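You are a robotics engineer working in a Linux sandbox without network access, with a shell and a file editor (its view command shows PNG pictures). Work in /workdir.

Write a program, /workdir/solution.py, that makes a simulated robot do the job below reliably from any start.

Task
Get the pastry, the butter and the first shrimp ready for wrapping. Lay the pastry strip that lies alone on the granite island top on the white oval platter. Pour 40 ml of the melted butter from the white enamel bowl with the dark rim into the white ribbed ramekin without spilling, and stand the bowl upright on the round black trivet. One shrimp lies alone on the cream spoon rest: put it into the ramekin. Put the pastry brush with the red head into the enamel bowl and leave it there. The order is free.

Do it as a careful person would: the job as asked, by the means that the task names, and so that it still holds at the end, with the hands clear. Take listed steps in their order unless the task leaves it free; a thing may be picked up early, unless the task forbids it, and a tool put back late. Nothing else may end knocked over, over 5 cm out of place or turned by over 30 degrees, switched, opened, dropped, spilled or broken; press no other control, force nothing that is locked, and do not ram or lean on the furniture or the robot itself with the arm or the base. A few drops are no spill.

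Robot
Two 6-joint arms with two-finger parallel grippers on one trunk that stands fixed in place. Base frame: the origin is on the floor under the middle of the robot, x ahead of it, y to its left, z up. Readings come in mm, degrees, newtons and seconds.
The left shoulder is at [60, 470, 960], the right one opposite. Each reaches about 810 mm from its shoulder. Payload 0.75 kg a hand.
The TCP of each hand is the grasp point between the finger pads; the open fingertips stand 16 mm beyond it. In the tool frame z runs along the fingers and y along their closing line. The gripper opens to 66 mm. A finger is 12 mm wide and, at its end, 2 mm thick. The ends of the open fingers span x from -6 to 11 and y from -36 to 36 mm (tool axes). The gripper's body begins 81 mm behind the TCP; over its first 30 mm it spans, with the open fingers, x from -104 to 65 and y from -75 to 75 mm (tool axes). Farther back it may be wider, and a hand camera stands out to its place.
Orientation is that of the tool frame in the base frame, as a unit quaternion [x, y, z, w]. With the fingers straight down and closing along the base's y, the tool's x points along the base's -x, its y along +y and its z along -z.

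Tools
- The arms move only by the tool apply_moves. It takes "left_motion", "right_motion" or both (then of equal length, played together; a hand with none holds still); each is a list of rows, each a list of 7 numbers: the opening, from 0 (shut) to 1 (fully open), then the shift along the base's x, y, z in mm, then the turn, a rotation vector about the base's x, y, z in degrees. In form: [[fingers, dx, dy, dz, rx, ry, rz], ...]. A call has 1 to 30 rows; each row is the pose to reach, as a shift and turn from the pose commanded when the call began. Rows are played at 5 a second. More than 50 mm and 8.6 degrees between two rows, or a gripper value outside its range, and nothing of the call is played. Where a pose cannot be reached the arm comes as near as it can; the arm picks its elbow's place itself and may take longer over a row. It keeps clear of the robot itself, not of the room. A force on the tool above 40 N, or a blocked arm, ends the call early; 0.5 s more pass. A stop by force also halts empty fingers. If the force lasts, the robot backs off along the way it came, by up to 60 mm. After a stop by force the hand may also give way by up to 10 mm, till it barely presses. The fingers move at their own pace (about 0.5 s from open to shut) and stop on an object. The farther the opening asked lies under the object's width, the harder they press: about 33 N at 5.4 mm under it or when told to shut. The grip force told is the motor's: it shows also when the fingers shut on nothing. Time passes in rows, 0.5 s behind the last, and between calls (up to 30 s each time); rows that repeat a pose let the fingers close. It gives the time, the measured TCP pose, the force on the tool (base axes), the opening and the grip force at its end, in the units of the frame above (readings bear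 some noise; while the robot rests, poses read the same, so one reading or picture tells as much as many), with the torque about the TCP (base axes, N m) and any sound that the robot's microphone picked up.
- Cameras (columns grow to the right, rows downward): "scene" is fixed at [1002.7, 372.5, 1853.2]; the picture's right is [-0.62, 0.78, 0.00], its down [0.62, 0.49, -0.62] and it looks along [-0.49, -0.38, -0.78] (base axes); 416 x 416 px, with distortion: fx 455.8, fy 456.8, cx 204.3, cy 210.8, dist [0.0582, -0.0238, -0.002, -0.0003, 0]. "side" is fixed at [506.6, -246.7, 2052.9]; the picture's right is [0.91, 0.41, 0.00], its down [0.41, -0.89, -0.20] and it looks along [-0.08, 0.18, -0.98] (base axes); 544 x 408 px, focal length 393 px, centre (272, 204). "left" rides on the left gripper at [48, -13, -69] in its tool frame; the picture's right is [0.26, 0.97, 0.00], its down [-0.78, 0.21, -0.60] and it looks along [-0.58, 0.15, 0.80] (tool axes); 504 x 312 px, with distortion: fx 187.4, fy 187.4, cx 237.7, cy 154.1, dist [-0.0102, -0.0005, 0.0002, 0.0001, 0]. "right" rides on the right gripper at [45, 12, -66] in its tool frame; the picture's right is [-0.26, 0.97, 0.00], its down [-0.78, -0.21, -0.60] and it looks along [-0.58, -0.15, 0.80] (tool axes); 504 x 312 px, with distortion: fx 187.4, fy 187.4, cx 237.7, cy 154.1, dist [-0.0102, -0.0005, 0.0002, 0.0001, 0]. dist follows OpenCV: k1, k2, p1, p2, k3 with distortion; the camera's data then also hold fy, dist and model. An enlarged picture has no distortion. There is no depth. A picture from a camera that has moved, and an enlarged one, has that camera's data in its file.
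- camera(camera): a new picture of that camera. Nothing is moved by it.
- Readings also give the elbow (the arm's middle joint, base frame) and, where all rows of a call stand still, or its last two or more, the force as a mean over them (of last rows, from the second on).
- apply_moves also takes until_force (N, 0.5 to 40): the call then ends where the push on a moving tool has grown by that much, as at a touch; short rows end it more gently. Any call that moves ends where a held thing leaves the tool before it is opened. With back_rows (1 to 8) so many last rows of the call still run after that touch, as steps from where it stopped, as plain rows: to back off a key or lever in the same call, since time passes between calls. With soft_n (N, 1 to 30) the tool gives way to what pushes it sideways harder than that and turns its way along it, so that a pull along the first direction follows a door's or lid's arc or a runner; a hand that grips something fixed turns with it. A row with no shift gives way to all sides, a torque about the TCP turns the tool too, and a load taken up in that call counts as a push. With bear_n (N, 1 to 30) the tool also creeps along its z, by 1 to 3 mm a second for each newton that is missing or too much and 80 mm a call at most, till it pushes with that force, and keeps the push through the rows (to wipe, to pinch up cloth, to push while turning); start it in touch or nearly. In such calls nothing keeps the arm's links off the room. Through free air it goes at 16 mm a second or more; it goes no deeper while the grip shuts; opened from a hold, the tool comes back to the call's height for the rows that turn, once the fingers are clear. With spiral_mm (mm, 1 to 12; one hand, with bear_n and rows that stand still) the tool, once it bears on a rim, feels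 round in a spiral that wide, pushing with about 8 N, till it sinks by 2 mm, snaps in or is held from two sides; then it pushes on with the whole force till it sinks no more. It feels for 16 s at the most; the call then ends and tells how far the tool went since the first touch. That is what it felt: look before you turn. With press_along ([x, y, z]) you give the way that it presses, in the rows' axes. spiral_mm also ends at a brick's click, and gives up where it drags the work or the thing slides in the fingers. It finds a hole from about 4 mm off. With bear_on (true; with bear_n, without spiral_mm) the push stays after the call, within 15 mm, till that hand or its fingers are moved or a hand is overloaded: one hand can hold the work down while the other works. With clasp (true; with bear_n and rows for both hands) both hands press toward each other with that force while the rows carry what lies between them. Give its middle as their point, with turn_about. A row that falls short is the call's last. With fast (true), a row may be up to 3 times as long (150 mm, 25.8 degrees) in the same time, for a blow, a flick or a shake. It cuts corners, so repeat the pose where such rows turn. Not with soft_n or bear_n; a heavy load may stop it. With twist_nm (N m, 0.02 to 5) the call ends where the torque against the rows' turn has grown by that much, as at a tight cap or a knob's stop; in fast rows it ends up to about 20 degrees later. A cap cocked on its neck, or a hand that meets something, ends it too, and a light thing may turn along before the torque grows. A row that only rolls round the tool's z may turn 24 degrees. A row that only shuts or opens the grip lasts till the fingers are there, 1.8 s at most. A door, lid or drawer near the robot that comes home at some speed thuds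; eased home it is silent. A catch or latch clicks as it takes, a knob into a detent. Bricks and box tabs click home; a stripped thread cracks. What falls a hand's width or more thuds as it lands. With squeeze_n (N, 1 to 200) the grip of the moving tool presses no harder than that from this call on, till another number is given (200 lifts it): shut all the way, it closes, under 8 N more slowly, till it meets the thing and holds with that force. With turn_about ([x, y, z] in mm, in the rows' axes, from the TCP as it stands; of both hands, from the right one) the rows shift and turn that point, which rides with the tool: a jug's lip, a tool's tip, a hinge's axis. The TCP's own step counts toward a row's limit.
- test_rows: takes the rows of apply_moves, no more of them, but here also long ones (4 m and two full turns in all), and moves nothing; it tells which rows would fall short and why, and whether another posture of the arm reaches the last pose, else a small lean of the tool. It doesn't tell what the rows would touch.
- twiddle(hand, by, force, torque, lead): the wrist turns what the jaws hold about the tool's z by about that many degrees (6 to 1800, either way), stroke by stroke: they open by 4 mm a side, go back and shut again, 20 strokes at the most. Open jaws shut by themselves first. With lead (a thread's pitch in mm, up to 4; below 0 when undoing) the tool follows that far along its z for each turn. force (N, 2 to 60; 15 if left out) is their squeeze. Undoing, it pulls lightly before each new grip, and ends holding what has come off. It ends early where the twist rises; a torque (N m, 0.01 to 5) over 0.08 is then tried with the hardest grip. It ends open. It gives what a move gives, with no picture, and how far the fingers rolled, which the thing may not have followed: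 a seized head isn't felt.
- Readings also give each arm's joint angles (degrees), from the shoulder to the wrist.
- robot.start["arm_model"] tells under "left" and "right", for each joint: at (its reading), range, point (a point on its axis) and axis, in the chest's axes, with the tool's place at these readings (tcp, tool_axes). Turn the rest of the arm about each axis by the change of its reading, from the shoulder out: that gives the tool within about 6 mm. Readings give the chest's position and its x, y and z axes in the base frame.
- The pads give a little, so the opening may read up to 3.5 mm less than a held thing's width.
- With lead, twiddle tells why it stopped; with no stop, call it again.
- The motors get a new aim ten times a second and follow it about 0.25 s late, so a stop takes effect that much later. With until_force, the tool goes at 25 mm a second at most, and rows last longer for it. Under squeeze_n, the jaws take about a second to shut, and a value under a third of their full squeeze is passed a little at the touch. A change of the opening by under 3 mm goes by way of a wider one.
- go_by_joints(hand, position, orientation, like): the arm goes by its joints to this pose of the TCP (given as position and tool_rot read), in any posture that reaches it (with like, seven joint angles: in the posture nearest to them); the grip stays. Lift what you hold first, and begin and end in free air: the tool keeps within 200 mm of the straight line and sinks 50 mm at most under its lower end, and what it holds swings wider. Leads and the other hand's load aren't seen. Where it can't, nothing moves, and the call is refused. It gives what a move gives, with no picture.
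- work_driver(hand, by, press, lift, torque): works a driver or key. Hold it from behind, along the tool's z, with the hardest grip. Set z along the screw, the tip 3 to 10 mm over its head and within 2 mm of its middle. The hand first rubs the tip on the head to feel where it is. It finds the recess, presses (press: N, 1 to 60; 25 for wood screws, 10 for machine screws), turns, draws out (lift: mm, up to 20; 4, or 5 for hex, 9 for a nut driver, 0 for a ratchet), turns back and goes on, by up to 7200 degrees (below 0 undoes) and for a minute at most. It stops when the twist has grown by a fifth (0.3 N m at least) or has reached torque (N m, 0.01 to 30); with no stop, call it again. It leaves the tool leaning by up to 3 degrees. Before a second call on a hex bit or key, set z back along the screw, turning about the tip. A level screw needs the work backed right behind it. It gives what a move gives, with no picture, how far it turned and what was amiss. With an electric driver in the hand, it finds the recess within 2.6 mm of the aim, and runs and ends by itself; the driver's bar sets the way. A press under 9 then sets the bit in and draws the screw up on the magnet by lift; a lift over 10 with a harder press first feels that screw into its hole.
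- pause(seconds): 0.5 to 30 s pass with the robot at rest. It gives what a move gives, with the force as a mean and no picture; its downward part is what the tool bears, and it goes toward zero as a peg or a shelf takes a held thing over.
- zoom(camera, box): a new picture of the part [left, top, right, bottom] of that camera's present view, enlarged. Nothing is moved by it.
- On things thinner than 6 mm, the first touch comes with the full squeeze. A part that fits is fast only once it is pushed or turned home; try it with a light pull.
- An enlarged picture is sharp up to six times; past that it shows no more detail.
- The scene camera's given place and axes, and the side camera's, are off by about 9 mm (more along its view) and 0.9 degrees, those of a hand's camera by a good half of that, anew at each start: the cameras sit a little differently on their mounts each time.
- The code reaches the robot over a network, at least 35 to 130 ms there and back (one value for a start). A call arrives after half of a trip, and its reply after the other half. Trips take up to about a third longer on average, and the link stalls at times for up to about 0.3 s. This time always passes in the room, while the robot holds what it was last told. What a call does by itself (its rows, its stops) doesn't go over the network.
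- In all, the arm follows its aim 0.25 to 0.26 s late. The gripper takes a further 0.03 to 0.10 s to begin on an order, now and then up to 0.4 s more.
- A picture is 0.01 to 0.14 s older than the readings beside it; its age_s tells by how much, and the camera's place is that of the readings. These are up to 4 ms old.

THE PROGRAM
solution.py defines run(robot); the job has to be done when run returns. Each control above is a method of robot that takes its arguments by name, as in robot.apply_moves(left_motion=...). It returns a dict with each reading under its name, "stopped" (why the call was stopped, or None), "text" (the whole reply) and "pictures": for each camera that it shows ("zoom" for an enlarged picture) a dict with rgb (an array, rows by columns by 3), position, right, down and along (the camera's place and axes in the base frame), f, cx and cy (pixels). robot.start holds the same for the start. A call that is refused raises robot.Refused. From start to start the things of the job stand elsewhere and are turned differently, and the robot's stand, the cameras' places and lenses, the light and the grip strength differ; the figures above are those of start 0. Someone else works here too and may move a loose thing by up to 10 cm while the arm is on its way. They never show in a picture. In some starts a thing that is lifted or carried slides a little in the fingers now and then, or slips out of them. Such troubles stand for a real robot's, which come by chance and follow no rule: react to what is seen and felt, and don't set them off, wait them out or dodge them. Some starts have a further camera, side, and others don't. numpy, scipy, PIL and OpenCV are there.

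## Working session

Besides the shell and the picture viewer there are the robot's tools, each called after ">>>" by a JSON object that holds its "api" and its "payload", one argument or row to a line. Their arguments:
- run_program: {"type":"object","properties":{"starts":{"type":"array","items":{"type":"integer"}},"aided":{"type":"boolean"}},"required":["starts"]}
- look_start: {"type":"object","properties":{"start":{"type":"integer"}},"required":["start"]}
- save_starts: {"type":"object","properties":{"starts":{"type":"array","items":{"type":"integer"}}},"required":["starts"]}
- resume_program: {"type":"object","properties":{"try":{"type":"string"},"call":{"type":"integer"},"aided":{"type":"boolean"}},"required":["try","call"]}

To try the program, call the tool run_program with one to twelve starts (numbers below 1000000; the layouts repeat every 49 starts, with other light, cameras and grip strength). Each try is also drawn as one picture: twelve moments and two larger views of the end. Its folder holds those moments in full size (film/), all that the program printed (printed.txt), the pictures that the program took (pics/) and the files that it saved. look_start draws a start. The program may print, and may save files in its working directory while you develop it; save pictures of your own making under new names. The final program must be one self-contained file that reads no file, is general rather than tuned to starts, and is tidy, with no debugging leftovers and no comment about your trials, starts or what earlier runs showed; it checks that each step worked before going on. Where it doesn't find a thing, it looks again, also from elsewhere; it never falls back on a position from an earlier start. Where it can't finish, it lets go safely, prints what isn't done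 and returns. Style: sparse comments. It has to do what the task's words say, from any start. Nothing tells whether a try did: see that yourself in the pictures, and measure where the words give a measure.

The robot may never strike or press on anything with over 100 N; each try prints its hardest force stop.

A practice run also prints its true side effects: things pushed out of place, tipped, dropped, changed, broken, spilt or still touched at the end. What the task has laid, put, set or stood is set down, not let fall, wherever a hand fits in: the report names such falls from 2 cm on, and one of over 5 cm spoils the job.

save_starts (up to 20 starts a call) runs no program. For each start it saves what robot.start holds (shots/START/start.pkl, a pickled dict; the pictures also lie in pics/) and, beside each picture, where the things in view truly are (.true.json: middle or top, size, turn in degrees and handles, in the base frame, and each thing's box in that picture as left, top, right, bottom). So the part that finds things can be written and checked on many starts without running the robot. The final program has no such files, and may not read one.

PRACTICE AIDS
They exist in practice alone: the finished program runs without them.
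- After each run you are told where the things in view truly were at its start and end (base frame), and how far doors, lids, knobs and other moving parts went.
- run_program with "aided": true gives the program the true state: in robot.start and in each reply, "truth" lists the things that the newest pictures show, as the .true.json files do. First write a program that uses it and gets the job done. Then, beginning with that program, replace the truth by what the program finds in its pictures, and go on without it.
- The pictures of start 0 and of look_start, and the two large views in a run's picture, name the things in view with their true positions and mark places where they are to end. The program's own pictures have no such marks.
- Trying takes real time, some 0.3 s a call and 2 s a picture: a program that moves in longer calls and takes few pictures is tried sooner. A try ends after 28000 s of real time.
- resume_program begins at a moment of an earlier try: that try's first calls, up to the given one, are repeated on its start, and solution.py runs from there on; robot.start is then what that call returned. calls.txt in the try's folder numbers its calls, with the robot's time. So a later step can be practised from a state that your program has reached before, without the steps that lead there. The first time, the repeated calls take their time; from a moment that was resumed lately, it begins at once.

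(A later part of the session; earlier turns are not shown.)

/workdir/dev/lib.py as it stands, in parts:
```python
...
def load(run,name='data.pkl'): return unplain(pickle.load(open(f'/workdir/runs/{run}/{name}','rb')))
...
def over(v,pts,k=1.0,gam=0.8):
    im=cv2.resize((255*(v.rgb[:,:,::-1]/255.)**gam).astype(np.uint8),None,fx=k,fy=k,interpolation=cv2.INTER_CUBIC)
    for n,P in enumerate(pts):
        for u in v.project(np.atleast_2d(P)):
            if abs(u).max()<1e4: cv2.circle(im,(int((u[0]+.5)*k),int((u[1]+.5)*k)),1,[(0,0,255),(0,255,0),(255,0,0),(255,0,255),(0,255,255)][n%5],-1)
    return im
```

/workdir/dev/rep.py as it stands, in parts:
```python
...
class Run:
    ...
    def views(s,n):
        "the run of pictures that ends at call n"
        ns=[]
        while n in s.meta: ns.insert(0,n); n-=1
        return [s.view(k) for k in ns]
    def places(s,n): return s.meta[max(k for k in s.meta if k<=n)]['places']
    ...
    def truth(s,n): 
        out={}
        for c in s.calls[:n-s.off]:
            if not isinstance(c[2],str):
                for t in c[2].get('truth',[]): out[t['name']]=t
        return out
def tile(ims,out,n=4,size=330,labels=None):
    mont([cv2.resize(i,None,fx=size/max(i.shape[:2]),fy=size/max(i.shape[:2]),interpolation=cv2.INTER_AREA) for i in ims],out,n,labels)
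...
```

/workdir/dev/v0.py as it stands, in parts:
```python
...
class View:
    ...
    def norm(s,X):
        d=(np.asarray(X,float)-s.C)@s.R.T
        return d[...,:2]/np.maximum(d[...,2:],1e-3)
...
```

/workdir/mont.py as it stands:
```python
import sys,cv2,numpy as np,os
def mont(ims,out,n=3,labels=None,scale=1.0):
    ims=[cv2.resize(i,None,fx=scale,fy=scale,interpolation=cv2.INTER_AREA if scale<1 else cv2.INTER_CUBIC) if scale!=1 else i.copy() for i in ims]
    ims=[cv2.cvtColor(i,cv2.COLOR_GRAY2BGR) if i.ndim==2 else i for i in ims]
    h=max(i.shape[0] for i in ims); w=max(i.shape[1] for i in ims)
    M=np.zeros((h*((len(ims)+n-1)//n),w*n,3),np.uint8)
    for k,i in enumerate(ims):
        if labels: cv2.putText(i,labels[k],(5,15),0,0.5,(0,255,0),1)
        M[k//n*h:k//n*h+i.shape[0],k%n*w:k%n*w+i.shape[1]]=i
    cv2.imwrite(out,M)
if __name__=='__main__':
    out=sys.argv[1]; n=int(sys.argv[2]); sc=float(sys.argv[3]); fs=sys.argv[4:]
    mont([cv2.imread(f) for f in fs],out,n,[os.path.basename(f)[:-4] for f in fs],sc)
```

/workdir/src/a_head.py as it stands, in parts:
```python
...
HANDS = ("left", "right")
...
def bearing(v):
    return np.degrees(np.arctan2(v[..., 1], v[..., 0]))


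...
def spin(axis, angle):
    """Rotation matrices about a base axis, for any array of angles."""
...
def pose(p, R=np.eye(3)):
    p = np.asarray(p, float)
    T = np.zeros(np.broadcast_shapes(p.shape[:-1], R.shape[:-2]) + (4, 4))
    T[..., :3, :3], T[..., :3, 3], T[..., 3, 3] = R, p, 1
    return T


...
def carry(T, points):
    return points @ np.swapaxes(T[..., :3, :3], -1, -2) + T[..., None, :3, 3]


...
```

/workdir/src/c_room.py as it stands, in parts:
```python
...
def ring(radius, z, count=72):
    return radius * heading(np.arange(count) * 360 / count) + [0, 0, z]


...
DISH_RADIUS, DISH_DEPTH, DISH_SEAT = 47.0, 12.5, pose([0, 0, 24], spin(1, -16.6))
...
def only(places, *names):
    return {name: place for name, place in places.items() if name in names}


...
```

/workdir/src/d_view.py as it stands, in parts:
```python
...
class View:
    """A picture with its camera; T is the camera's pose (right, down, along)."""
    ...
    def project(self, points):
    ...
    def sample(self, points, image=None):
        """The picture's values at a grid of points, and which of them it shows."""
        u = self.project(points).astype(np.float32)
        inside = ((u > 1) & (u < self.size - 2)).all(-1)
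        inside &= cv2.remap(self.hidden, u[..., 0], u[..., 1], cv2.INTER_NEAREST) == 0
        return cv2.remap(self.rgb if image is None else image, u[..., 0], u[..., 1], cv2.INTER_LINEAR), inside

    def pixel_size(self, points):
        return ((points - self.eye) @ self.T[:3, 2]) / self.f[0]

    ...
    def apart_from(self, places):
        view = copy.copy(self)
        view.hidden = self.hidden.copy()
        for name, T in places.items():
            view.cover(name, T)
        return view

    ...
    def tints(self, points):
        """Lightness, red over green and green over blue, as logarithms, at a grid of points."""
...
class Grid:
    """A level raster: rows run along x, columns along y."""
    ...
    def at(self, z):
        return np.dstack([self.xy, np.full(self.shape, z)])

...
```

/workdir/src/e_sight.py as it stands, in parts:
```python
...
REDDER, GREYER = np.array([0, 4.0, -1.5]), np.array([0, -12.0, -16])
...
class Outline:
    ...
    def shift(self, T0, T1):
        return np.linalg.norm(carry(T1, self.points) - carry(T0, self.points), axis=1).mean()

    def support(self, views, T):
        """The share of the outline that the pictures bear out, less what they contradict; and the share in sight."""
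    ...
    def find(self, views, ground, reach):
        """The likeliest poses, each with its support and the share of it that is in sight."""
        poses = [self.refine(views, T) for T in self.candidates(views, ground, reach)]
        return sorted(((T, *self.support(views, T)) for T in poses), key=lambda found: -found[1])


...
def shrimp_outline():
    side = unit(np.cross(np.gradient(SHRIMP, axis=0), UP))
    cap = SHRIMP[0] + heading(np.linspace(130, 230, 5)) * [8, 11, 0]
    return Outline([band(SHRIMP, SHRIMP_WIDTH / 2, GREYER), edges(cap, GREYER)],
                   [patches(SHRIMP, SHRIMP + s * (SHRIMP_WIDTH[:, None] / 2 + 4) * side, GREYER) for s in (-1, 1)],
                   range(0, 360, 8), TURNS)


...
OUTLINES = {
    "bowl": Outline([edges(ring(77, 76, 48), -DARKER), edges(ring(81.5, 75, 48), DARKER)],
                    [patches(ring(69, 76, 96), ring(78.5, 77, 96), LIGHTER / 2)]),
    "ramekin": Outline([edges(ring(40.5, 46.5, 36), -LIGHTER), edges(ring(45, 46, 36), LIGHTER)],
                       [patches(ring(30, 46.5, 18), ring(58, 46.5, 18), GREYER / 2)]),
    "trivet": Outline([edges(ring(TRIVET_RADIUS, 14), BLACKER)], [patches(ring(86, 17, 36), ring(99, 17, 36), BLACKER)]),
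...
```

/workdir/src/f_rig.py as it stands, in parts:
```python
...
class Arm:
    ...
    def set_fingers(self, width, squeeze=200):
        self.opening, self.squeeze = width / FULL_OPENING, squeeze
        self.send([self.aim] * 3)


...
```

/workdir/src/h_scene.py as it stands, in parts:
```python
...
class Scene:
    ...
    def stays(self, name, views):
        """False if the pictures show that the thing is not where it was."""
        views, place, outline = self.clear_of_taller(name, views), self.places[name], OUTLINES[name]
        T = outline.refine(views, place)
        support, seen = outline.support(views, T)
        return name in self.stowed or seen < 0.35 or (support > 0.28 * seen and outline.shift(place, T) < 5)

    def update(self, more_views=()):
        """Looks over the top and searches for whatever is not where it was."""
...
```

```bash
cd /workdir/dev; cat > a19.py <<'EOF'
import pickle,numpy as np
np.set_printoptions(precision=2,suppress=True,linewidth=200)
rows=pickle.load(open('/tmp/stays.pkl','rb'))
for thing in sorted({r[2] for r in rows}):
    for d in (0,8,15,30):
        a=np.array([r[4:8] for r in rows if r[2]==thing and r[3]==d and r[6]>0.35])
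        print(f'{thing:8s} d{d:2d} n{len(a):3d} s0/seen',np.percentile(a[:,0]/a[:,2],[0,5,50,95,100]),'s1/seen',np.percentile(a[:,1]/a[:,2],[0,5,50,95,100]),'shift',np.percentile(a[:,3],[0,5,50,95,100]))
EOF
python3 a19.py; sed -n '/put_shrimp/,$p' ../runs/013_start10/dev.txt | cut -c1-230 | head -70
```

```text
bowl     d 0 n 63 s0/seen [0.54 0.64 0.81 0.88 0.91] s1/seen [0.57 0.67 0.81 0.87 0.9 ] shift [0.05 0.16 0.55 1.45 1.93]
bowl     d 8 n 63 s0/seen [-0.17 -0.01  0.1   0.25  0.43] s1/seen [0.41 0.66 0.81 0.88 0.9 ] shift [5.24 6.52 7.89 8.34 8.72]
bowl     d15 n 63 s0/seen [-0.14 -0.09  0.03  0.17  0.24] s1/seen [-0.1  -0.05  0.06  0.28  0.51] shift [ 0.43  0.9   3.59  8.42 11.1 ]
bowl     d30 n 63 s0/seen [-0.1  -0.09 -0.01  0.08  0.14] s1/seen [-0.06 -0.04  0.03  0.11  0.19] shift [ 0.39  0.76  2.55  5.66 22.3 ]
brush    d 0 n 47 s0/seen [-0.03  0.6   0.85  0.93  0.95] s1/seen [0.02 0.75 0.86 0.93 0.95] shift [0.08 0.26 1.01 5.66 7.08]
brush    d 8 n 47 s0/seen [-0.03  0.15  0.29  0.72  0.74] s1/seen [-0.15  0.68  0.83  0.94  0.95] shift [ 1.19  2.7   7.69  8.68 40.91]
brush    d15 n 47 s0/seen [-0.01  0.04  0.16  0.55  0.61] s1/seen [-0.06 -0.01  0.29  0.74  0.77] shift [ 0.68  2.56  5.55  9.9  22.51]
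brush    d30 n 47 s0/seen [-0.22 -0.17 -0.02  0.26  0.45] s1/seen [-0.19 -0.14 -0.03  0.77  0.94] shift [ 0.28  2.17  4.63 29.92 38.81]
platter  d 0 n 81 s0/seen [0.61 0.73 0.96 1.   1.03] s1/seen [0.51 0.75 0.94 1.   1.  ] shift [0.24 0.51 1.74 4.21 5.43]
platter  d 8 n 81 s0/seen [-0.27 -0.11  0.09  0.29  0.36] s1/seen [0.37 0.72 0.94 1.   1.  ] shift [ 6.17  6.67  8.15 10.15 13.08]
platter  d15 n 81 s0/seen [-0.27 -0.21 -0.    0.15  0.23] s1/seen [-0.29 -0.12  0.22  0.99  1.  ] shift [ 1.52  3.08 13.68 37.14 50.35]
platter  d30 n 81 s0/seen [-0.23 -0.13 -0.    0.12  0.17] s1/seen [-0.18 -0.08  0.05  0.27  1.  ] shift [ 0.86  1.86  7.05 37.21 76.5 ]
ramekin  d 0 n100 s0/seen [0.57 0.65 0.8  0.96 0.98] s1/seen [0.57 0.66 0.8  0.95 0.98] shift [0.07 0.1  0.33 0.78 1.23]
ramekin  d 8 n100 s0/seen [-0.28 -0.15  0.01  0.16  0.23] s1/seen [-0.2  -0.02  0.75  0.93  0.98] shift [0.26 0.7  7.7  8.32 8.53]
ramekin  d15 n100 s0/seen [-0.14 -0.06  0.05  0.14  0.18] s1/seen [-0.09 -0.05  0.07  0.22  0.25] shift [0.17 0.77 2.49 4.18 5.77]
ramekin  d30 n100 s0/seen [-0.14 -0.08  0.02  0.1   0.16] s1/seen [-0.06 -0.03  0.06  0.15  0.17] shift [0.37 0.74 1.94 3.93 5.03]
rest     d 0 n 63 s0/seen [0.45 0.63 0.84 0.95 0.99] s1/seen [0.57 0.65 0.86 0.95 0.99] shift [0.15 0.24 0.96 3.45 3.63]
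rest     d 8 n 63 s0/seen [0.03 0.08 0.22 0.41 0.47] s1/seen [0.26 0.57 0.78 0.95 0.99] shift [4.99 6.53 7.83 8.57 9.68]
rest     d15 n 63 s0/seen [-0.18 -0.1   0.09  0.23  0.26] s1/seen [-0.04 -0.02  0.19  0.37  0.85] shift [ 0.67  1.17  3.84  6.36 11.1 ]
rest     d30 n 63 s0/seen [-0.18 -0.14 -0.02  0.15  0.21] s1/seen [-0.07 -0.06  0.05  0.28  0.31] shift [0.28 1.24 3.1  5.94 7.39]
shrimp   d 0 n 37 s0/seen [0.41 0.55 0.84 0.92 0.93] s1/seen [0.47 0.6  0.83 0.94 0.97] shift [ 0.3   0.5   1.24  4.81 12.34]
shrimp   d 8 n 37 s0/seen [0.04 0.18 0.3  0.56 0.62] s1/seen [0.17 0.44 0.79 0.93 0.94] shift [ 1.81  2.74  6.69  7.75 13.99]
shrimp   d15 n 37 s0/seen [-0.31 -0.12  0.02  0.25  0.33] s1/seen [-0.18 -0.11  0.17  0.43  0.66] shift [1.55 2.45 4.96 8.29 8.65]
shrimp   d30 n 37 s0/seen [-0.31 -0.13  0.02  0.2   0.23] s1/seen [-0.1  -0.09  0.05  0.28  0.34] shift [1.37 2.42 4.27 8.13 8.67]
trivet   d 0 n 84 s0/seen [0.4  0.53 0.87 0.98 0.99] s1/seen [0.45 0.53 0.87 0.97 0.99] shift [0.05 0.35 1.03 1.9  2.05]
trivet   d 8 n 84 s0/seen [-0.1   0.13  0.28  0.47  0.59] s1/seen [0.45 0.53 0.87 0.98 0.99] shift [6.19 6.52 7.67 9.   9.37]
trivet   d15 n 86 s0/seen [-0.27 -0.07  0.08  0.27  0.34] s1/seen [-0.09  0.02  0.62  0.97  0.99] shift [ 0.51  1.   13.03 15.29 20.87]
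trivet   d30 n 84 s0/seen [-0.05 -0.01  0.05  0.14  0.23] s1/seen [-0.04  0.    0.09  0.6   0.95] shift [ 0.    0.87  4.1  28.45 30.37]
[291 323.2]  > put_shrimp()
[293 327.5]    point_camera(Plan(-0.4 right <[ 487.9  -77.6 1056.7] x12 z151/33> | None)) -> None  
[297 327.5]    inspect(ramekin) -> <[552.1 -50.8 914. ] x0 z0/0> (0.67, 1.00) TRUE [550.0, -50.0, 937.0] -90.0 0 
[299 331.6]    point_camera(Plan(-1.7 right <[ 559.6  -64.4 1040.5] x7 z139/36> | None)) -> None  
[302 331.6]    inspect(rest) -> <[641.4 -19.9 914. ] x-2 z0/0> (0.81, 1.00)  
[312 331.6]    search(shrimp views:sc,sc,sc,sc,si,si,si,si,le,ri) -> ((<[636.9 -16.5 933. ] x9 z17/178>, 0.65), (<[607.6 -42.2 921. ] x174 z0/0>, 0.61), (<[635.2 -16.9 932.5] x-66 z163/-2>, 0.60), (<[642.6  -4.5 934.5] x41 z17/178
[314 338.0]    point_camera(Plan(-1.8 right <[ 554.6  -60.8 1059.5] x7 z139/36> | None)) -> None  
[317 338.0]    inspect(shrimp) -> <[637.1 -16.5 933. ] x7 z17/178> (0.65, 1.00) TRUE [634.0, -17.0, 932.0]   
[317 338.0]    plan_room_for_shrimp((Plan(-4.5 left <[635.4  10.4 944.3] x-81 z129/-28> | <[639.7 -17.7 933.8] x15 z17/178>), Plan(-4.0 left <[638.8   4.4 947.3] x92 z126/-45> | <[641.  -19.1 934.2] x24 z17/178>), Plan(-4.5 left <
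[317 338.0]    > move_ramekin([ 552.1 -150.8  914. ])
[317 338.0]      > take(ramekin Plan(-2.7 right <[580.8 -81.6 960.8] x-140 z148/40> | <[552.1 -50.8 914. ] x0 z0/0>))
[318 356.0]        set_fingers(right 30) -> None <[ 554.2  -60.9 1055.4] x7 z140/36> w30.0 q[  43.   33.   51.  -10.   55. -150.] e[ 0.2 -0.8 -0.2 -0.1 -0.3  0.5] F[-5.0, -6.2, -2.1] 
[320 359.7]        point_camera(Plan(-0.9 left <[ 442.7   65.9 1188.2] x-85 z134/-53> | None)) -> None  
[325 365.5]        stays(ramekin views:sc,ri,le,si) -> True (0.72, 1.00) shift 0.6 
[325 365.5]        stays(rest views:sc,ri,le,si) -> True (0.78, 1.00) shift 0.5 
[325 365.5]        stays(trivet views:sc,ri,le,si) -> True (0.49, 0.49) shift 1.5 
[325 365.5]        stays(shrimp views:sc,ri,le,si) -> True (0.76, 1.00) shift 1.6 
[333 372.1]        stays(ramekin views:sc,ri,le,si) -> True (0.62, 0.96) shift 0.2 
[333 372.1]        stays(rest views:sc,ri,le,si) -> True (0.78, 1.00) shift 1.1 
[333 372.1]        stays(trivet views:sc,ri,le,si) -> True (0.50, 0.51) shift 1.4 
[333 372.1]        stays(shrimp views:sc,ri,le,si) -> True (0.80, 1.00) shift 2.0 
[333 372.1]        approach(right <[580.8 -81.6 960.8] x-140 z148/40>) -> None err [-1.3 -0.3 -1.1] <[579.  -82.2 984.7] x-140 z146/40> w30.0 q[39. 39. 51. -4. 55. -3.] e[ 0.2 -0.3 -0.7  0.1 -0.1  0.3] F[-19.2, -15.9, -5.2] 
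[342 381.3]        lower(right 960.82) -> 962.63 <[579.4 -81.2 962.6] x-140 z148/40> w30.0 q[39. 41. 51. -4. 55. -3.] e[ 0.1 -1.4 -0.3 -0.  -0.4  0.3] F[-12.1, -9.6, -5.6] 
[343 382.7]        set_fingers(right 0 200) -> None <[579.  -81.  961.9] x-140 z148/40> w5.1 q[39. 41. 51. -4. 55. -3.] e[ 0.2 -1.4 -0.6 -0.2 -0.2  0.3] F[-11.4, -8.7, 0.0] 
[343 382.7]      < take -> right  
[353 397.0]      lower(right 955.89) -> 962.28 <[ 581.9 -183.8  962.3] x-141 z148/40> w5.1 q[ 29.  29.  73.   4.  46. -16.] e[ 0.3 -1.7 -0.1 -0.1  0.1  0.1] F[2.5, 0.6, 2.2] 
[354 398.4]      set_fingers(right 30) -> None <[ 580.6 -184.2  960.9] x-141 z148/40> w30.0 q[ 29.  29.  73.   4.  46. -16.] e[ 0.3 -1.7 -0.3  0.1 -0.1  0.3] F[12.5, 6.7, 2.4] 
[357 406.5]    point_camera(Plan(-0.7 right <[ 496.  -147.9 1061.8] x-35 z154/6> | None)) -> None  
[361 406.5]    inspect(ramekin) -> <[ 555.5 -150.8  914. ] x0 z0/0> (0.74, 1.00) TRUE [554.0, -151.0, 937.0] -92.0 0 
[363 411.0]    point_camera(Plan(-1.9 right <[ 559.1  -64.2 1040.5] x7 z139/36> | None)) -> None  
[367 411.0]    inspect(rest) -> <[641.1 -20.  914. ] x-1 z0/0> (0.90, 1.00)  
[369 415.0]    point_camera(Plan(-1.8 right <[ 554.8  -60.8 1059.6] x7 z139/36> | None)) -> None  
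[373 415.0]    inspect(shrimp) -> <[636.4 -16.9 932.8] x3 z17/178> (0.75, 1.00) TRUE [634.0, -17.0, 932.0]   
[373 415.0]    > take(shrimp Plan(-2.6 right <[625.3 -31.1 941.7] x-145 z123/19> | <[636.4 -16.9 932.8] x3 z17/178>))
[374 419.1]      set_fingers(right 30) -> None <[ 554.5  -61.2 1056.4] x8 z140/36> w30.0 q[  43.   33.   51.  -10.   55. -150.] e[-0.1  0.  -1.5  0.2  0.4 -0.1] F[-10.6, -9.4, -2.4] 
[376 421.9]      point_camera(Plan(-0.8 left <[ 487.2  116.4 1169.1] x-85 z134/-53> | None)) -> None  
[380 427.8]      stays(ramekin views:sc,le,si) -> True (0.80, 1.00) shift 0.4 
[380 427.8]      stays(rest views:sc,le,si) -> True (0.83, 1.00) shift 0.3 
[380 427.8]      stays(platter views:sc,le,si) -> True (0.51, 0.51) shift 1.6 
[380 427.8]      stays(shrimp views:sc,le,si) -> True (0.69, 1.00) shift 0.6 
[387 433.2]      stays(ramekin views:sc,ri,le,si) -> True (0.76, 0.98) shift 0.4 
[387 433.2]      stays(rest views:sc,ri,le,si) -> True (0.74, 0.95) shift 0.3 
[387 433.2]      stays(platter views:sc,ri,le,si) -> True (0.51, 0.51) shift 1.7 
[387 433.2]      stays(shrimp views:sc,ri,le,si) -> False (0.60, 0.97) shift 12.3 
[387 433.2]      FAILED in approach the shrimp has moved
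[387 433.2]  > recover()
[404 451.4]    stays(bowl views:sc,sc,sc,sc,si,si,si,si,le,ri) -> True (0.71, 1.00) shift 0.5 
[404 451.4]    stays(ramekin views:sc,sc,sc,sc,si,si,si,si,le,ri) -> True (0.72, 1.00) shift 0.4 
[404 451.4]    stays(rest views:sc,sc,sc,sc,si,si,si,si,le,ri) -> True (0.89, 1.00) shift 0.9 
[404 451.4]    stays(platter views:sc,sc,sc,sc,si,si,si,si,le,ri) -> True (0.91, 1.00) shift 0.7 
[404 451.4]    stays(trivet views:sc,sc,sc,sc,si,si,si,si,le,ri) -> True (0.70, 0.76) shift 1.4 
[404 451.4]    stays(brush views:sc,sc,sc,sc,si,si,si,si,le,ri) -> True (0.98, 1.00) shift 0.3 
[404 451.4]  shrimp_in() -> False  
[404 451.4]  > put_shrimp()
[406 458.1]    point_camera(Plan(-0.7 right <[ 523.6 -206.4 1059.6] x124 z158/65> | None)) -> None  
[408 458.1]    inspect(ramekin) -> <[ 555.6 -151.1  914. ] x0 z0/0> (0.70, 1.00) TRUE [554.0, -151.0, 937.0] -92.0 0 
[410 462.8]    point_camera(Plan(-1.9 right <[ 574.   -94.7 1034.4] x83 z139/54> | None)) -> None  
[413 462.8]    inspect(rest) -> <[641.5 -20.3 914. ] x-4 z0/0> (0.94, 1.00)  
[423 462.8]    search(shrimp views:sc,sc,sc,sc,si,si,si,si,le,ri) -> ((<[589.9 145.6 927. ] x-2 z180/-1>, 0.50), (<[635.3 -16.4 932.4] x10 z17/176>, 0.48), (<[645.1 -20.8 921. ] x-6 z0/0>, 0.48), (<[592.5 141.7 927. ] x76 z0/0>, 0
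[425 471.0]    point_camera(Plan(-0.9 left <[ 541.3  200.5 1068.8] x-95 z154/-54> | None)) -> None  
[430 474.8]    point_camera(Plan(-1.7 right <[ 568.2  -91.1 1052.8] x83 z139/54> | None)) -> None  
[432 474.8]    inspect(shrimp) -> <[639.6 -25.  933.9] x1 z17/176> (0.58, 1.00) TRUE [634.0, -17.0, 932.0]   
[432 474.8]    plan_room_for_shrimp((Plan(-4.7 left <[639.6   4.8 947.8] x96 z128/-42> | <[639.6 -25.  933.9] x1 z17/176>), Plan(-5.1 left <[638.2   3.2 947.4] x93 z127/-33> | <[639.6 -25.  933.9] x1 z17/176>), Plan(-5.2 left <[63
[432 474.8]    > take(shrimp Plan(-3.6 right <[637.9 -33.6 946.1] x-129 z128/29> | <[640.9 -22.9 934.2] x-16 z17/176>))
[433 495.6]      set_fingers(right 30) -> None <[ 567.8  -89.6 1051.7] x83 z139/54> w30.0 q[ 35.  33.  53.  11.  56. 133.] e[ 0.1 -0.8 -0.2  0.   0.   0.2] F[-1.4, -0.6, 1.1] 
[435 499.5]      point_camera(Plan(-0.9 left <[ 499.8  113.9 1173.4] x-85 z134/-53> | None)) -> None  
[439 504.9]      stays(ramekin views:sc,le,si) -> True (0.80, 1.00) shift 0.1 
[439 504.9]      stays(rest views:sc,le,si) -> True (0.86, 1.00) shift 2.9 
[439 504.9]      stays(platter views:sc,le,si) -> True (0.49, 0.49) shift 1.6 
[439 504.9]      stays(shrimp views:sc,le,si) -> False (0.84, 1.00) shift 5.7 
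```

```bash
cd /workdir/dev; cat > a20.py <<'EOF'
exec(open('/workdir/dev/rep.py').read())
r=Run(sys.argv[1]); ims=[];lab=[]; o=OUTLINES['shrimp']
for n in map(int,sys.argv[2:]):
    V=r.views(n); T=r.places(n+4).get('shrimp',r.places(n).get('shrimp'))
    for v in V:
        c=T[:3,3]; u=v.project(c); h=45/v.pixel_size(c)
        im=over(v,[carry(T,o.points)]); x0,y0=np.maximum(u-h,0).astype(int); x1,y1=(u+h).astype(int)
        if im[y0:y1,x0:x1].size: ims.append(im[y0:y1,x0:x1]); lab.append(f'{v.n} {v.name} {o.support([v],T)[0]:.2f}')
tile(ims,'/tmp/a.png',5,330,lab)
EOF
python3 a20.py 013_start10 317 373 387 432 439; sed -n '/put_shrimp/,$p' ../runs/013_start10/dev.txt | cut -c1-230 | sed -n 70,110p
```

```text
[439 504.9]      stays(shrimp views:sc,le,si) -> False (0.84, 1.00) shift 5.7 
[439 504.9]      FAILED in approach the shrimp has moved
[439 504.9]  > recover()
[455 521.1]    stays(bowl views:sc,sc,sc,sc,si,si,si,si,le,ri) -> True (0.71, 1.00) shift 0.6 
[455 521.1]    stays(ramekin views:sc,sc,sc,sc,si,si,si,si,le,ri) -> True (0.72, 1.00) shift 0.1 
[455 521.1]    stays(rest views:sc,sc,sc,sc,si,si,si,si,le,ri) -> True (0.89, 1.00) shift 1.9 
[455 521.1]    stays(platter views:sc,sc,sc,sc,si,si,si,si,le,ri) -> True (0.91, 1.00) shift 0.6 
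[455 521.1]    stays(trivet views:sc,sc,sc,sc,si,si,si,si,le,ri) -> True (0.69, 0.75) shift 1.3 
[455 521.1]    stays(brush views:sc,sc,sc,sc,si,si,si,si,le,ri) -> True (0.98, 1.00) shift 0.3 
[455 521.1]  shrimp_in() -> False  
[455 521.1]  > put_shrimp()
[457 527.9]    point_camera(Plan(-0.7 right <[ 523.7 -206.7 1059.6] x124 z158/65> | None)) -> None  
[459 527.9]    inspect(ramekin) -> <[ 555.6 -150.9  914. ] x0 z0/0> (0.69, 1.00) TRUE [554.0, -151.0, 937.0] -92.0 0 
[461 532.3]    point_camera(Plan(-1.9 right <[ 574.4  -95.  1034.4] x83 z139/54> | None)) -> None  
[464 532.3]    inspect(rest) -> <[641.5 -20.3 914. ] x-4 z0/0> (0.94, 1.00)  
[474 532.3]    search(shrimp views:sc,sc,sc,sc,si,si,si,si,le,ri) -> ((<[ 597.4 -140.1  921. ] x-19 z180/-90>, 0.67), (<[ 591.3 -134.   921. ] x58 z0/0>, 0.59), (<[ 338.1 -234.3  939. ] x41 z0/0>, 0.55), (<[589.8 145.5 927. ] x-2 
[476 538.8]    point_camera(Plan(-0.1 right <[ 536.1 -179.  1062.1] x80 z154/39> | None)) -> None  
[479 538.8]    inspect(shrimp) -> <[ 595.5 -137.8  921. ] x-14 z180/-90> (0.63, 1.00) TRUE [634.0, -17.0, 932.0]   
[479 538.8]    FAILED in plan_room_for_shrimp there is no room or reach to take the shrimp
[479 538.8]  > recover()
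[495 550.6]    stays(bowl views:sc,sc,sc,sc,si,si,si,si,le,ri) -> True (0.71, 1.00) shift 0.6 
[495 550.6]    stays(ramekin views:sc,sc,sc,sc,si,si,si,si,le,ri) -> True (0.72, 1.00) shift 0.2 
[495 550.6]    stays(rest views:sc,sc,sc,sc,si,si,si,si,le,ri) -> True (0.89, 1.00) shift 1.9 
[495 550.6]    stays(platter views:sc,sc,sc,sc,si,si,si,si,le,ri) -> True (0.91, 1.00) shift 0.6 
[495 550.6]    stays(trivet views:sc,sc,sc,sc,si,si,si,si,le,ri) -> True (0.72, 0.77) shift 1.5 
[495 550.6]    stays(brush views:sc,sc,sc,sc,si,si,si,si,le,ri) -> True (0.98, 1.00) shift 0.3 
[495 550.6]  shrimp_in() -> False  
[495 550.6]  > put_shrimp()
[497 557.3]    point_camera(Plan(-0.7 right <[ 523.7 -206.6 1059.6] x124 z158/65> | None)) -> None  
[499 557.3]    inspect(ramekin) -> <[ 555.6 -150.9  914. ] x0 z0/0> (0.70, 1.00) TRUE [554.0, -151.0, 937.0] -92.0 0 
[501 562.0]    point_camera(Plan(-1.9 right <[ 574.4  -95.  1034.4] x83 z139/54> | None)) -> None  
[504 562.0]    inspect(rest) -> <[641.4 -20.2 914. ] x-4 z0/0> (0.96, 1.00)  
[514 562.0]    search(shrimp views:sc,sc,sc,sc,si,si,si,si,le,ri) -> ((<[ 598.4 -149.3  921. ] x55 z0/0>, 0.58), (<[ 439.3 -223.1  939. ] x-14 z0/0>, 0.53), (<[634.5 -17.3 932.2] x-67 z163/-4>, 0.51), (<[ 459.8 -223.9  939. ] x167
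[516 569.0]    point_camera(Plan(-0.1 right <[ 537.1 -188.2 1062.1] x80 z154/39> | None)) -> None  
[519 569.0]    inspect(shrimp) -> <[ 594.2 -161.7  921. ] x7 z0/0> (0.57, 1.00) TRUE [634.0, -17.0, 932.0]   
[519 569.0]    FAILED in plan_room_for_shrimp there is no room or reach to take the shrimp
[519 569.0]  > recover()
[535 580.5]    stays(bowl views:sc,sc,sc,sc,si,si,si,si,le,ri) -> True (0.71, 1.00) shift 0.6 
[535 580.5]    stays(ramekin views:sc,sc,sc,sc,si,si,si,si,le,ri) -> True (0.72, 1.00) shift 0.3 
[535 580.5]    stays(rest views:sc,sc,sc,sc,si,si,si,si,le,ri) -> True (0.90, 1.00) shift 1.8 
[535 580.5]    stays(platter views:sc,sc,sc,sc,si,si,si,si,le,ri) -> True (0.91, 1.00) shift 0.6 Traceback (most recent call last):
  File "/workdir/dev/a20.py", line 6, in <module>
    c=T[:3,3]; u=v.project(c); h=45/v.pixel_size(c)
      ~^^^^^^
TypeError: 'NoneType' object is not subscriptable
```

View /tmp/a.png

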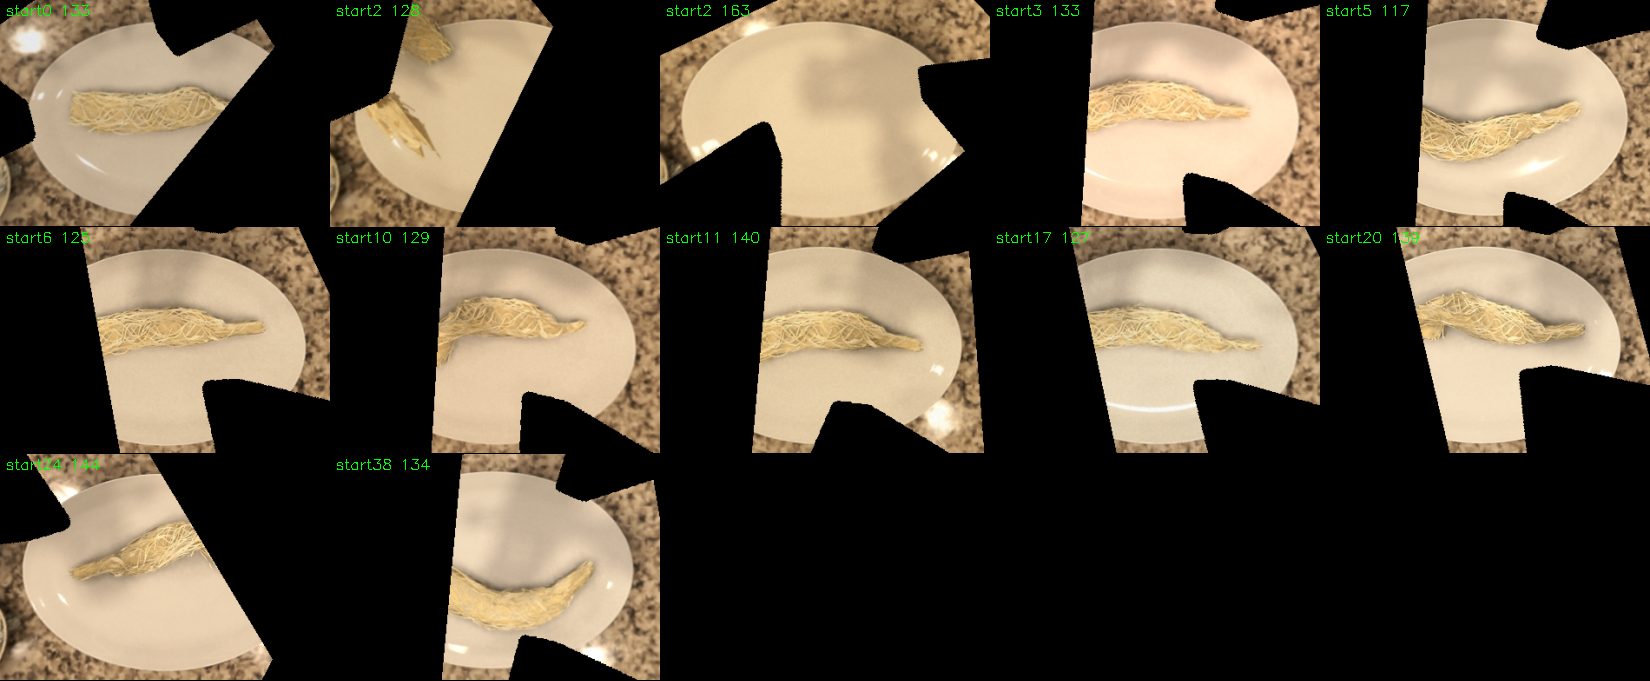

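```bash
cd /workdir/dev; cat > a20.py <<'EOF'
exec(open('/workdir/dev/rep.py').read())
r=Run(sys.argv[1]); ims=[];lab=[]; o=OUTLINES['shrimp']
for n in map(int,sys.argv[2:]):
    V=r.views(n); k=min(k for k in r.meta if k>=n and 'shrimp' in r.meta[k]['places'] and (k>n or len(V)>3)); T=r.meta[k]['places']['shrimp']
    for v in V:
        c=T[:3,3]; u=v.project(c); h=55/v.pixel_size(c)
        im=over(v,[carry(T,o.points)]); x0,y0=np.maximum(u-h,0).astype(int); x1,y1=(u+h).astype(int)
        if im[y0:y1,x0:x1].size: ims.append(im[y0:y1,x0:x1]); lab.append(f'{v.n} {v.name} {o.support([v],T)[0]:.2f}')
tile(ims,'/tmp/a.png',5,330,lab)
EOF
python3 a20.py 013_start10 317 387 432 439; grep -n "def over" -A8 lib.py
```

```text
27:def over(v,pts,k=1.0,gam=0.8):
28-    im=cv2.resize((255*(v.rgb[:,:,::-1]/255.)**gam).astype(np.uint8),None,fx=k,fy=k,interpolation=cv2.INTER_CUBIC)
29-    for n,P in enumerate(pts):
30-        for u in v.project(np.atleast_2d(P)):
31-            if abs(u).max()<1e4: cv2.circle(im,(int((u[0]+.5)*k),int((u[1]+.5)*k)),1,[(0,0,255),(0,255,0),(255,0,0),(255,0,255),(0,255,255)][n%5],-1)
32-    return im
```

View /tmp/a.png

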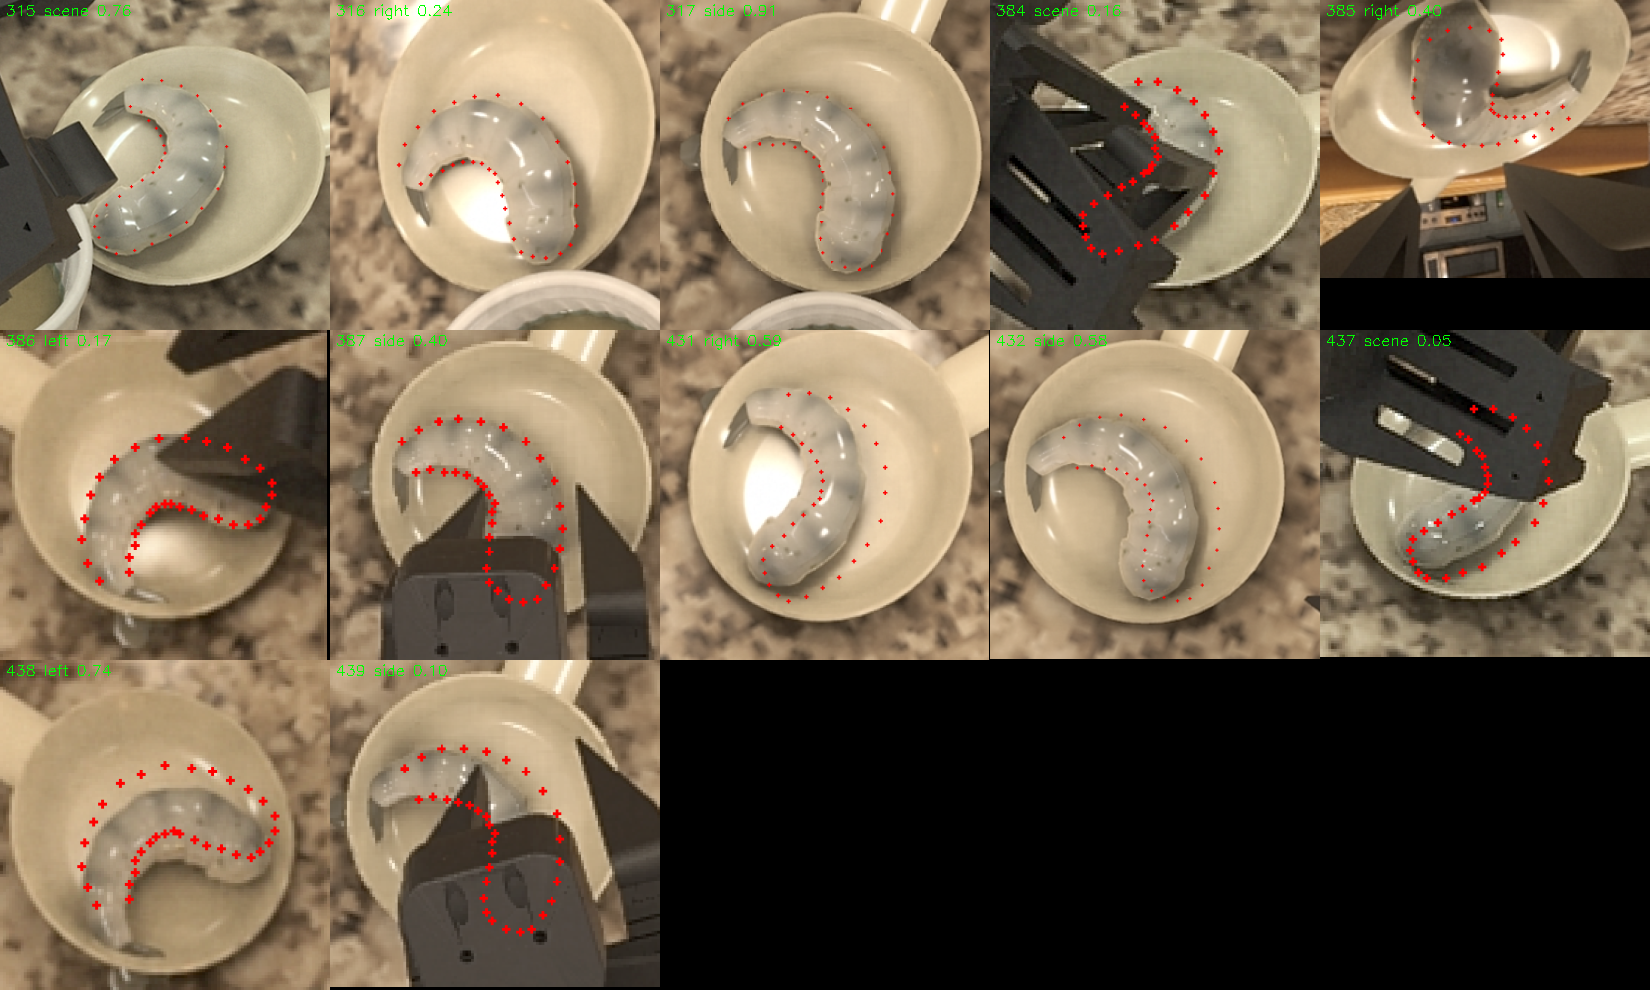

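```bash
cd /workdir/dev; cat > a21.py <<'EOF'
exec(open('/workdir/dev/rep.py').read())
import re
D=[]
for name in sorted(os.listdir('/workdir/runs')):
    if name[:3] not in('012','013','014','015','016') or not os.path.exists(f'/workdir/runs/{name}/dev.txt'): continue
    r=Run(name); txt=open(r.dir+'/dev.txt').read(); txt=txt.split('set_fingers(right 0 5)')[0].split('set_fingers(left 0 5)')[0]
    for m in list(re.finditer(r'\[ *(\d+) [^\]]*\] +inspect\(shrimp\)',txt))[:3]:
        n=int(m.group(1)); P=r.places(n); V=r.views(n)
        if 'rest' in P and V and np.linalg.norm(V[0].project(P['rest'][:3,3])-V[0].size/2)<150: D.append((name,n,dict(P),V,r.truth(n)))
pickle.dump([(a,n,P,[v.__dict__ for v in V],t) for a,n,P,V,t in D],open('/tmp/shr.pkl','wb')); print(len(D),[(d[0],d[1]) for d in D])
EOF
python3 a21.py
cat > a22.py <<'EOF'
exec(open('/workdir/dev/rep.py').read())
def mk(d): v=View.__new__(View); v.__dict__.update(d); return v
D=[(a,n,P,[mk(v) for v in V],t) for a,n,P,V,t in pickle.load(open('/tmp/shr.pkl','rb'))]
if __name__=='__main__':
  ims=[];lab=[];seen=set()
  for a,n,P,V,t in D:
    if a in seen: continue
    seen.add(a); v=[v for v in V if v.name in HANDS][0]
    pts=carry(P['rest']@DISH_SEAT,Grid((-50,-50),(50,50),0.5).at(-3.5)); ti,_=v.tints(pts); g=ti@GREYER
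    ims+= [v.sample(pts)[0][:,:,::-1].copy(), cv2.cvtColor(np.clip(128+40*(g-np.median(g)),0,255).astype(np.uint8),cv2.COLOR_GRAY2BGR), cv2.cvtColor(np.clip(128+300*(ti[...,0]-np.median(ti[...,0])),0,255).astype(np.uint8),cv2.COLOR_GRAY2BGR)]; lab+=[a[4:]+f' {n}','g','l']
  tile(ims,'/tmp/a.png',9,180,lab)
EOF
python3 a22.py
```

```text
24 [('013_start0', 321), ('013_start0', 376), ('013_start1', 484), ('013_start10', 317), ('013_start10', 373), ('013_start10', 432), ('013_start11', 323), ('013_start11', 373), ('013_start11', 426), ('013_start17', 310), ('013_start2', 417), ('013_start2', 470), ('013_start20', 1275), ('013_start20', 1333), ('013_start20', 1444), ('013_start24', 474), ('013_start24', 528), ('013_start3', 313), ('013_start3', 364), ('013_start38', 318), ('013_start38', 374), ('013_start5', 294), ('013_start6', 304), ('013_start6', 364)]
```

View /tmp/a.png

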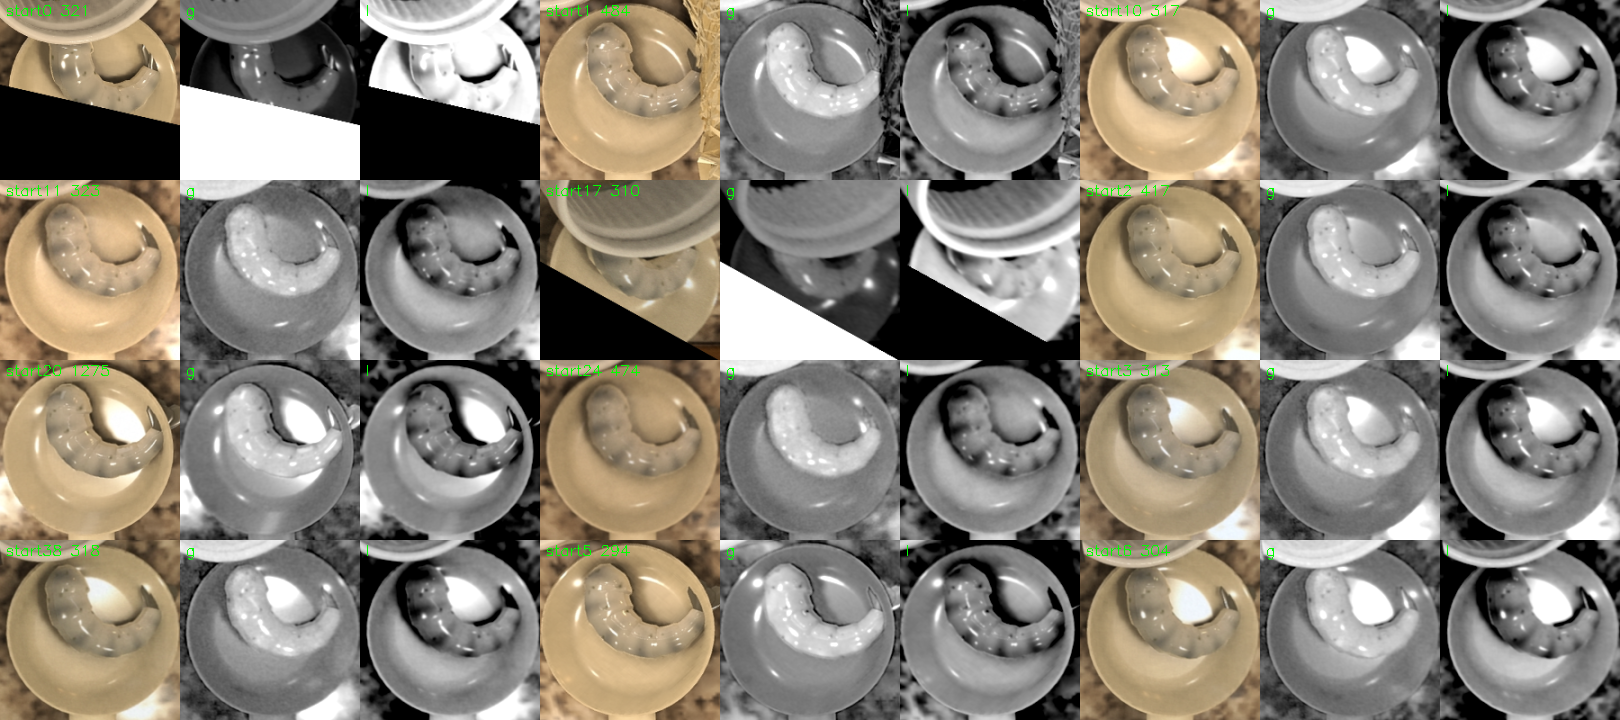

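```bash
cd /workdir/dev; cat > a23.py <<'EOF'
__name__='x'
exec(open('/workdir/dev/a22.py').read())
G0=GREYER.copy()
for k in (0,3,4.5,6):
    GREYER[:]=G0+[-k,0,0]; o=shrimp_outline(); out=[]
    for a,n,P,V,t in D:
        if a.endswith('start20') or a.endswith('start1'): continue
        dish=P['rest']@DISH_SEAT@pose([0,0,-3.5]); row=[]
        for keep in (lambda v:True, lambda v:v.name!='side'):
            W=[v.apart_from(only(P,'bowl','ramekin')) for v in V if keep(v)]
            f=o.find(W,dish,(20,20)); fl=o.find(W,dish@pose(np.zeros(3),spin(0,180)),(20,20))
            T=np.linalg.inv(P['rest'])@f[0][0]; second=max([s for T2,s,_ in f if o.shift(T2,f[0][0])>4]+[fl[0][1]])
            row+=[*T[:2,3],bearing(T[:3,0]),f[0][1]/f[0][2],second/f[0][2]]
        out.append(row)
    out=np.array(out); np.set_printoptions(precision=2); print(k,'mean',out.mean(0),'\n  min',out.min(0),'\n  max',out.max(0),'\n  sd',out.std(0))
EOF
time python3 a23.py
```

```text
0 mean [-4.87  1.93  2.03  0.8   0.71 -4.23  2.56  5.97  0.75  0.68] 
  min [ -8.39  -1.16 -12.01   0.56   0.51  -5.86  -8.47  -7.05   0.52   0.51] 
  max [-3.91  2.92  8.88  0.96  0.85  0.46 21.19 75.17  0.94  0.84] 
  sd [ 0.94  0.96  4.24  0.12  0.07  1.21  4.92 16.22  0.15  0.1 ]
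3 mean [-4.18  1.1   4.25  0.75  0.75 -4.5   0.42  3.63  0.75  0.71] 
  min [ -9.73  -7.66 -21.67   0.64   0.64  -9.2   -8.44 -23.41   0.64   0.53] 
  max [ 3.86  9.63 41.91  0.86  0.81 -2.04  5.02 13.99  0.87  0.81] 
  sd [ 2.53  3.38 12.46  0.06  0.04  1.57  3.42  9.54  0.07  0.07]
4.5 mean [-4.03 -0.48  3.88  0.71  0.7  -2.99 -0.43  5.43  0.69  0.69] 
  min [ -6.04  -4.19 -13.75   0.59   0.58  -5.87  -6.11 -14.33   0.55   0.6 ] 
  max [-0.2   5.91 33.56  0.82  0.79  6.74  7.05 38.86  0.8   0.79] 
  sd [ 1.2   2.38 10.68  0.06  0.05  2.77  3.61 14.43  0.08  0.05]
6 mean [-3.51 -1.04  1.33  0.68  0.68 -3.47 -0.81  1.52  0.66  0.67] 
  min [ -6.89  -5.74 -16.27   0.55   0.6  -15.15  -5.27 -50.06   0.43   0.56] 
  max [ 4.53  7.9  36.15  0.82  0.77  4.26  9.45 40.28  0.81  0.78] 
  sd [ 2.89  3.61 13.12  0.08  0.04  3.93  3.97 18.4   0.1   0.06]
real	0m38.048s
user	0m37.976s
sys	0m0.240s
```

```bash
cd /workdir/dev; cat > a23.py <<'EOF'
__name__='x'
exec(open('/workdir/dev/a22.py').read())
G0=GREYER.copy()
def unglare(v,pts,k):
    t,sh=v.tints(pts[None])
    if sh.sum()>5: v.colours=v.colours+np.maximum(v.colours[...,:1]-np.median(t[sh][:,0]),0)*np.float32([0,0,k])
    return v
for k,sc in ((0,0.6),(0.45,1),(0.45,0.6),(0.7,0.6),(0.45,0.4)):
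    GREYER[:]=G0*sc; o=shrimp_outline(); out=[]
    for a,n,P,V,t in D:
        if a.endswith('start20') or a.endswith('start1'): continue
        dish=P['rest']@DISH_SEAT@pose([0,0,-3.5]); row=[]
        for keep in (lambda v:True, lambda v:v.name in HANDS):
            W=[unglare(v.apart_from(only(P,'bowl','ramekin')),carry(P['rest']@DISH_SEAT,ring(38,-6)),k) for v in V if keep(v)]
            f=o.find(W,dish,(20,20)); fl=o.find(W,dish@pose(np.zeros(3),spin(0,180)),(20,20))
            T=np.linalg.inv(P['rest'])@f[0][0]; second=max([s for T2,s,_ in f if o.shift(T2,f[0][0])>4]+[fl[0][1]])
            row+=[*T[:2,3],bearing(T[:3,0]),f[0][1]/f[0][2],(f[0][1]-second)/f[0][2]]
        out.append(row)
    out=np.array(out); np.set_printoptions(precision=2); print(k,sc,'mean',out.mean(0),'\n  min',out.min(0),'\n  max',out.max(0),'\n  sd',out.std(0))
EOF
time python3 a23.py
```

```text
0 0.6 mean [-5.02  1.84  1.27  0.72  0.08 -3.89  3.19 11.58  0.59  0.04] 
  min [ -8.5   -1.11 -12.58   0.51  -0.    -9.21  -8.69 -18.49   0.29  -0.11] 
  max [-3.93  3.    8.56  0.87  0.17  2.05 21.45 75.93  0.82  0.19] 
  sd [ 1.08  1.14  5.07  0.1   0.05  2.68  7.9  26.34  0.16  0.07]
0.45 1 mean [-4.72  2.18  3.89  0.83  0.04 -4.93  3.11 10.72  0.8   0.03] 
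  min [ -7.79  -0.93  -9.49   0.68  -0.12 -14.57  -4.45 -42.65   0.69  -0.1 ] 
  max [-3.54  3.55  9.23  0.92  0.12 -1.34  6.84 39.97  0.93  0.2 ] 
  sd [ 0.86  1.03  3.97  0.07  0.05  2.61  2.73 17.74  0.07  0.08]
0.45 0.6 mean [-5.01  2.55  5.22  0.73  0.04 -4.6   3.63 11.91  0.65  0.02] 
  min [ -8.22  -1.08 -11.73   0.58  -0.09  -6.96  -0.75  -6.39   0.47  -0.08] 
  max [-3.8   3.76 14.28  0.84  0.12  1.73 11.06 46.38  0.85  0.21] 
  sd [ 0.89  1.1   4.96  0.06  0.04  1.77  2.68 13.69  0.1   0.08]
0.7 0.6 mean [-4.76  2.72  6.53  0.74  0.04 -4.95  2.52  8.63  0.72  0.02] 
  min [ -5.69   0.59   0.07   0.67  -0.06  -9.37  -7.95 -28.09   0.59  -0.1 ] 
  max [-3.91  4.14 13.78  0.8   0.12 -2.34 11.65 42.72  0.85  0.18] 
  sd [ 0.51  0.83  3.44  0.04  0.04  1.73  4.18 20.51  0.07  0.08]
0.45 0.4 mean [-5.17  2.74  5.75  0.58  0.04 -5.92  3.11  8.47  0.49  0.  ] 
  min [ -7.65   0.23  -4.98   0.46  -0.06  -9.55  -1.79 -12.39   0.26  -0.13] 
  max [-4.14  3.97 14.98  0.67  0.1  -3.76 16.25 77.81  0.68  0.11] 
  sd [ 0.77  0.97  4.29  0.05  0.04  1.5   4.18 22.35  0.1   0.06]
real	0m37.470s
user	0m37.443s
sys	0m0.192s
```

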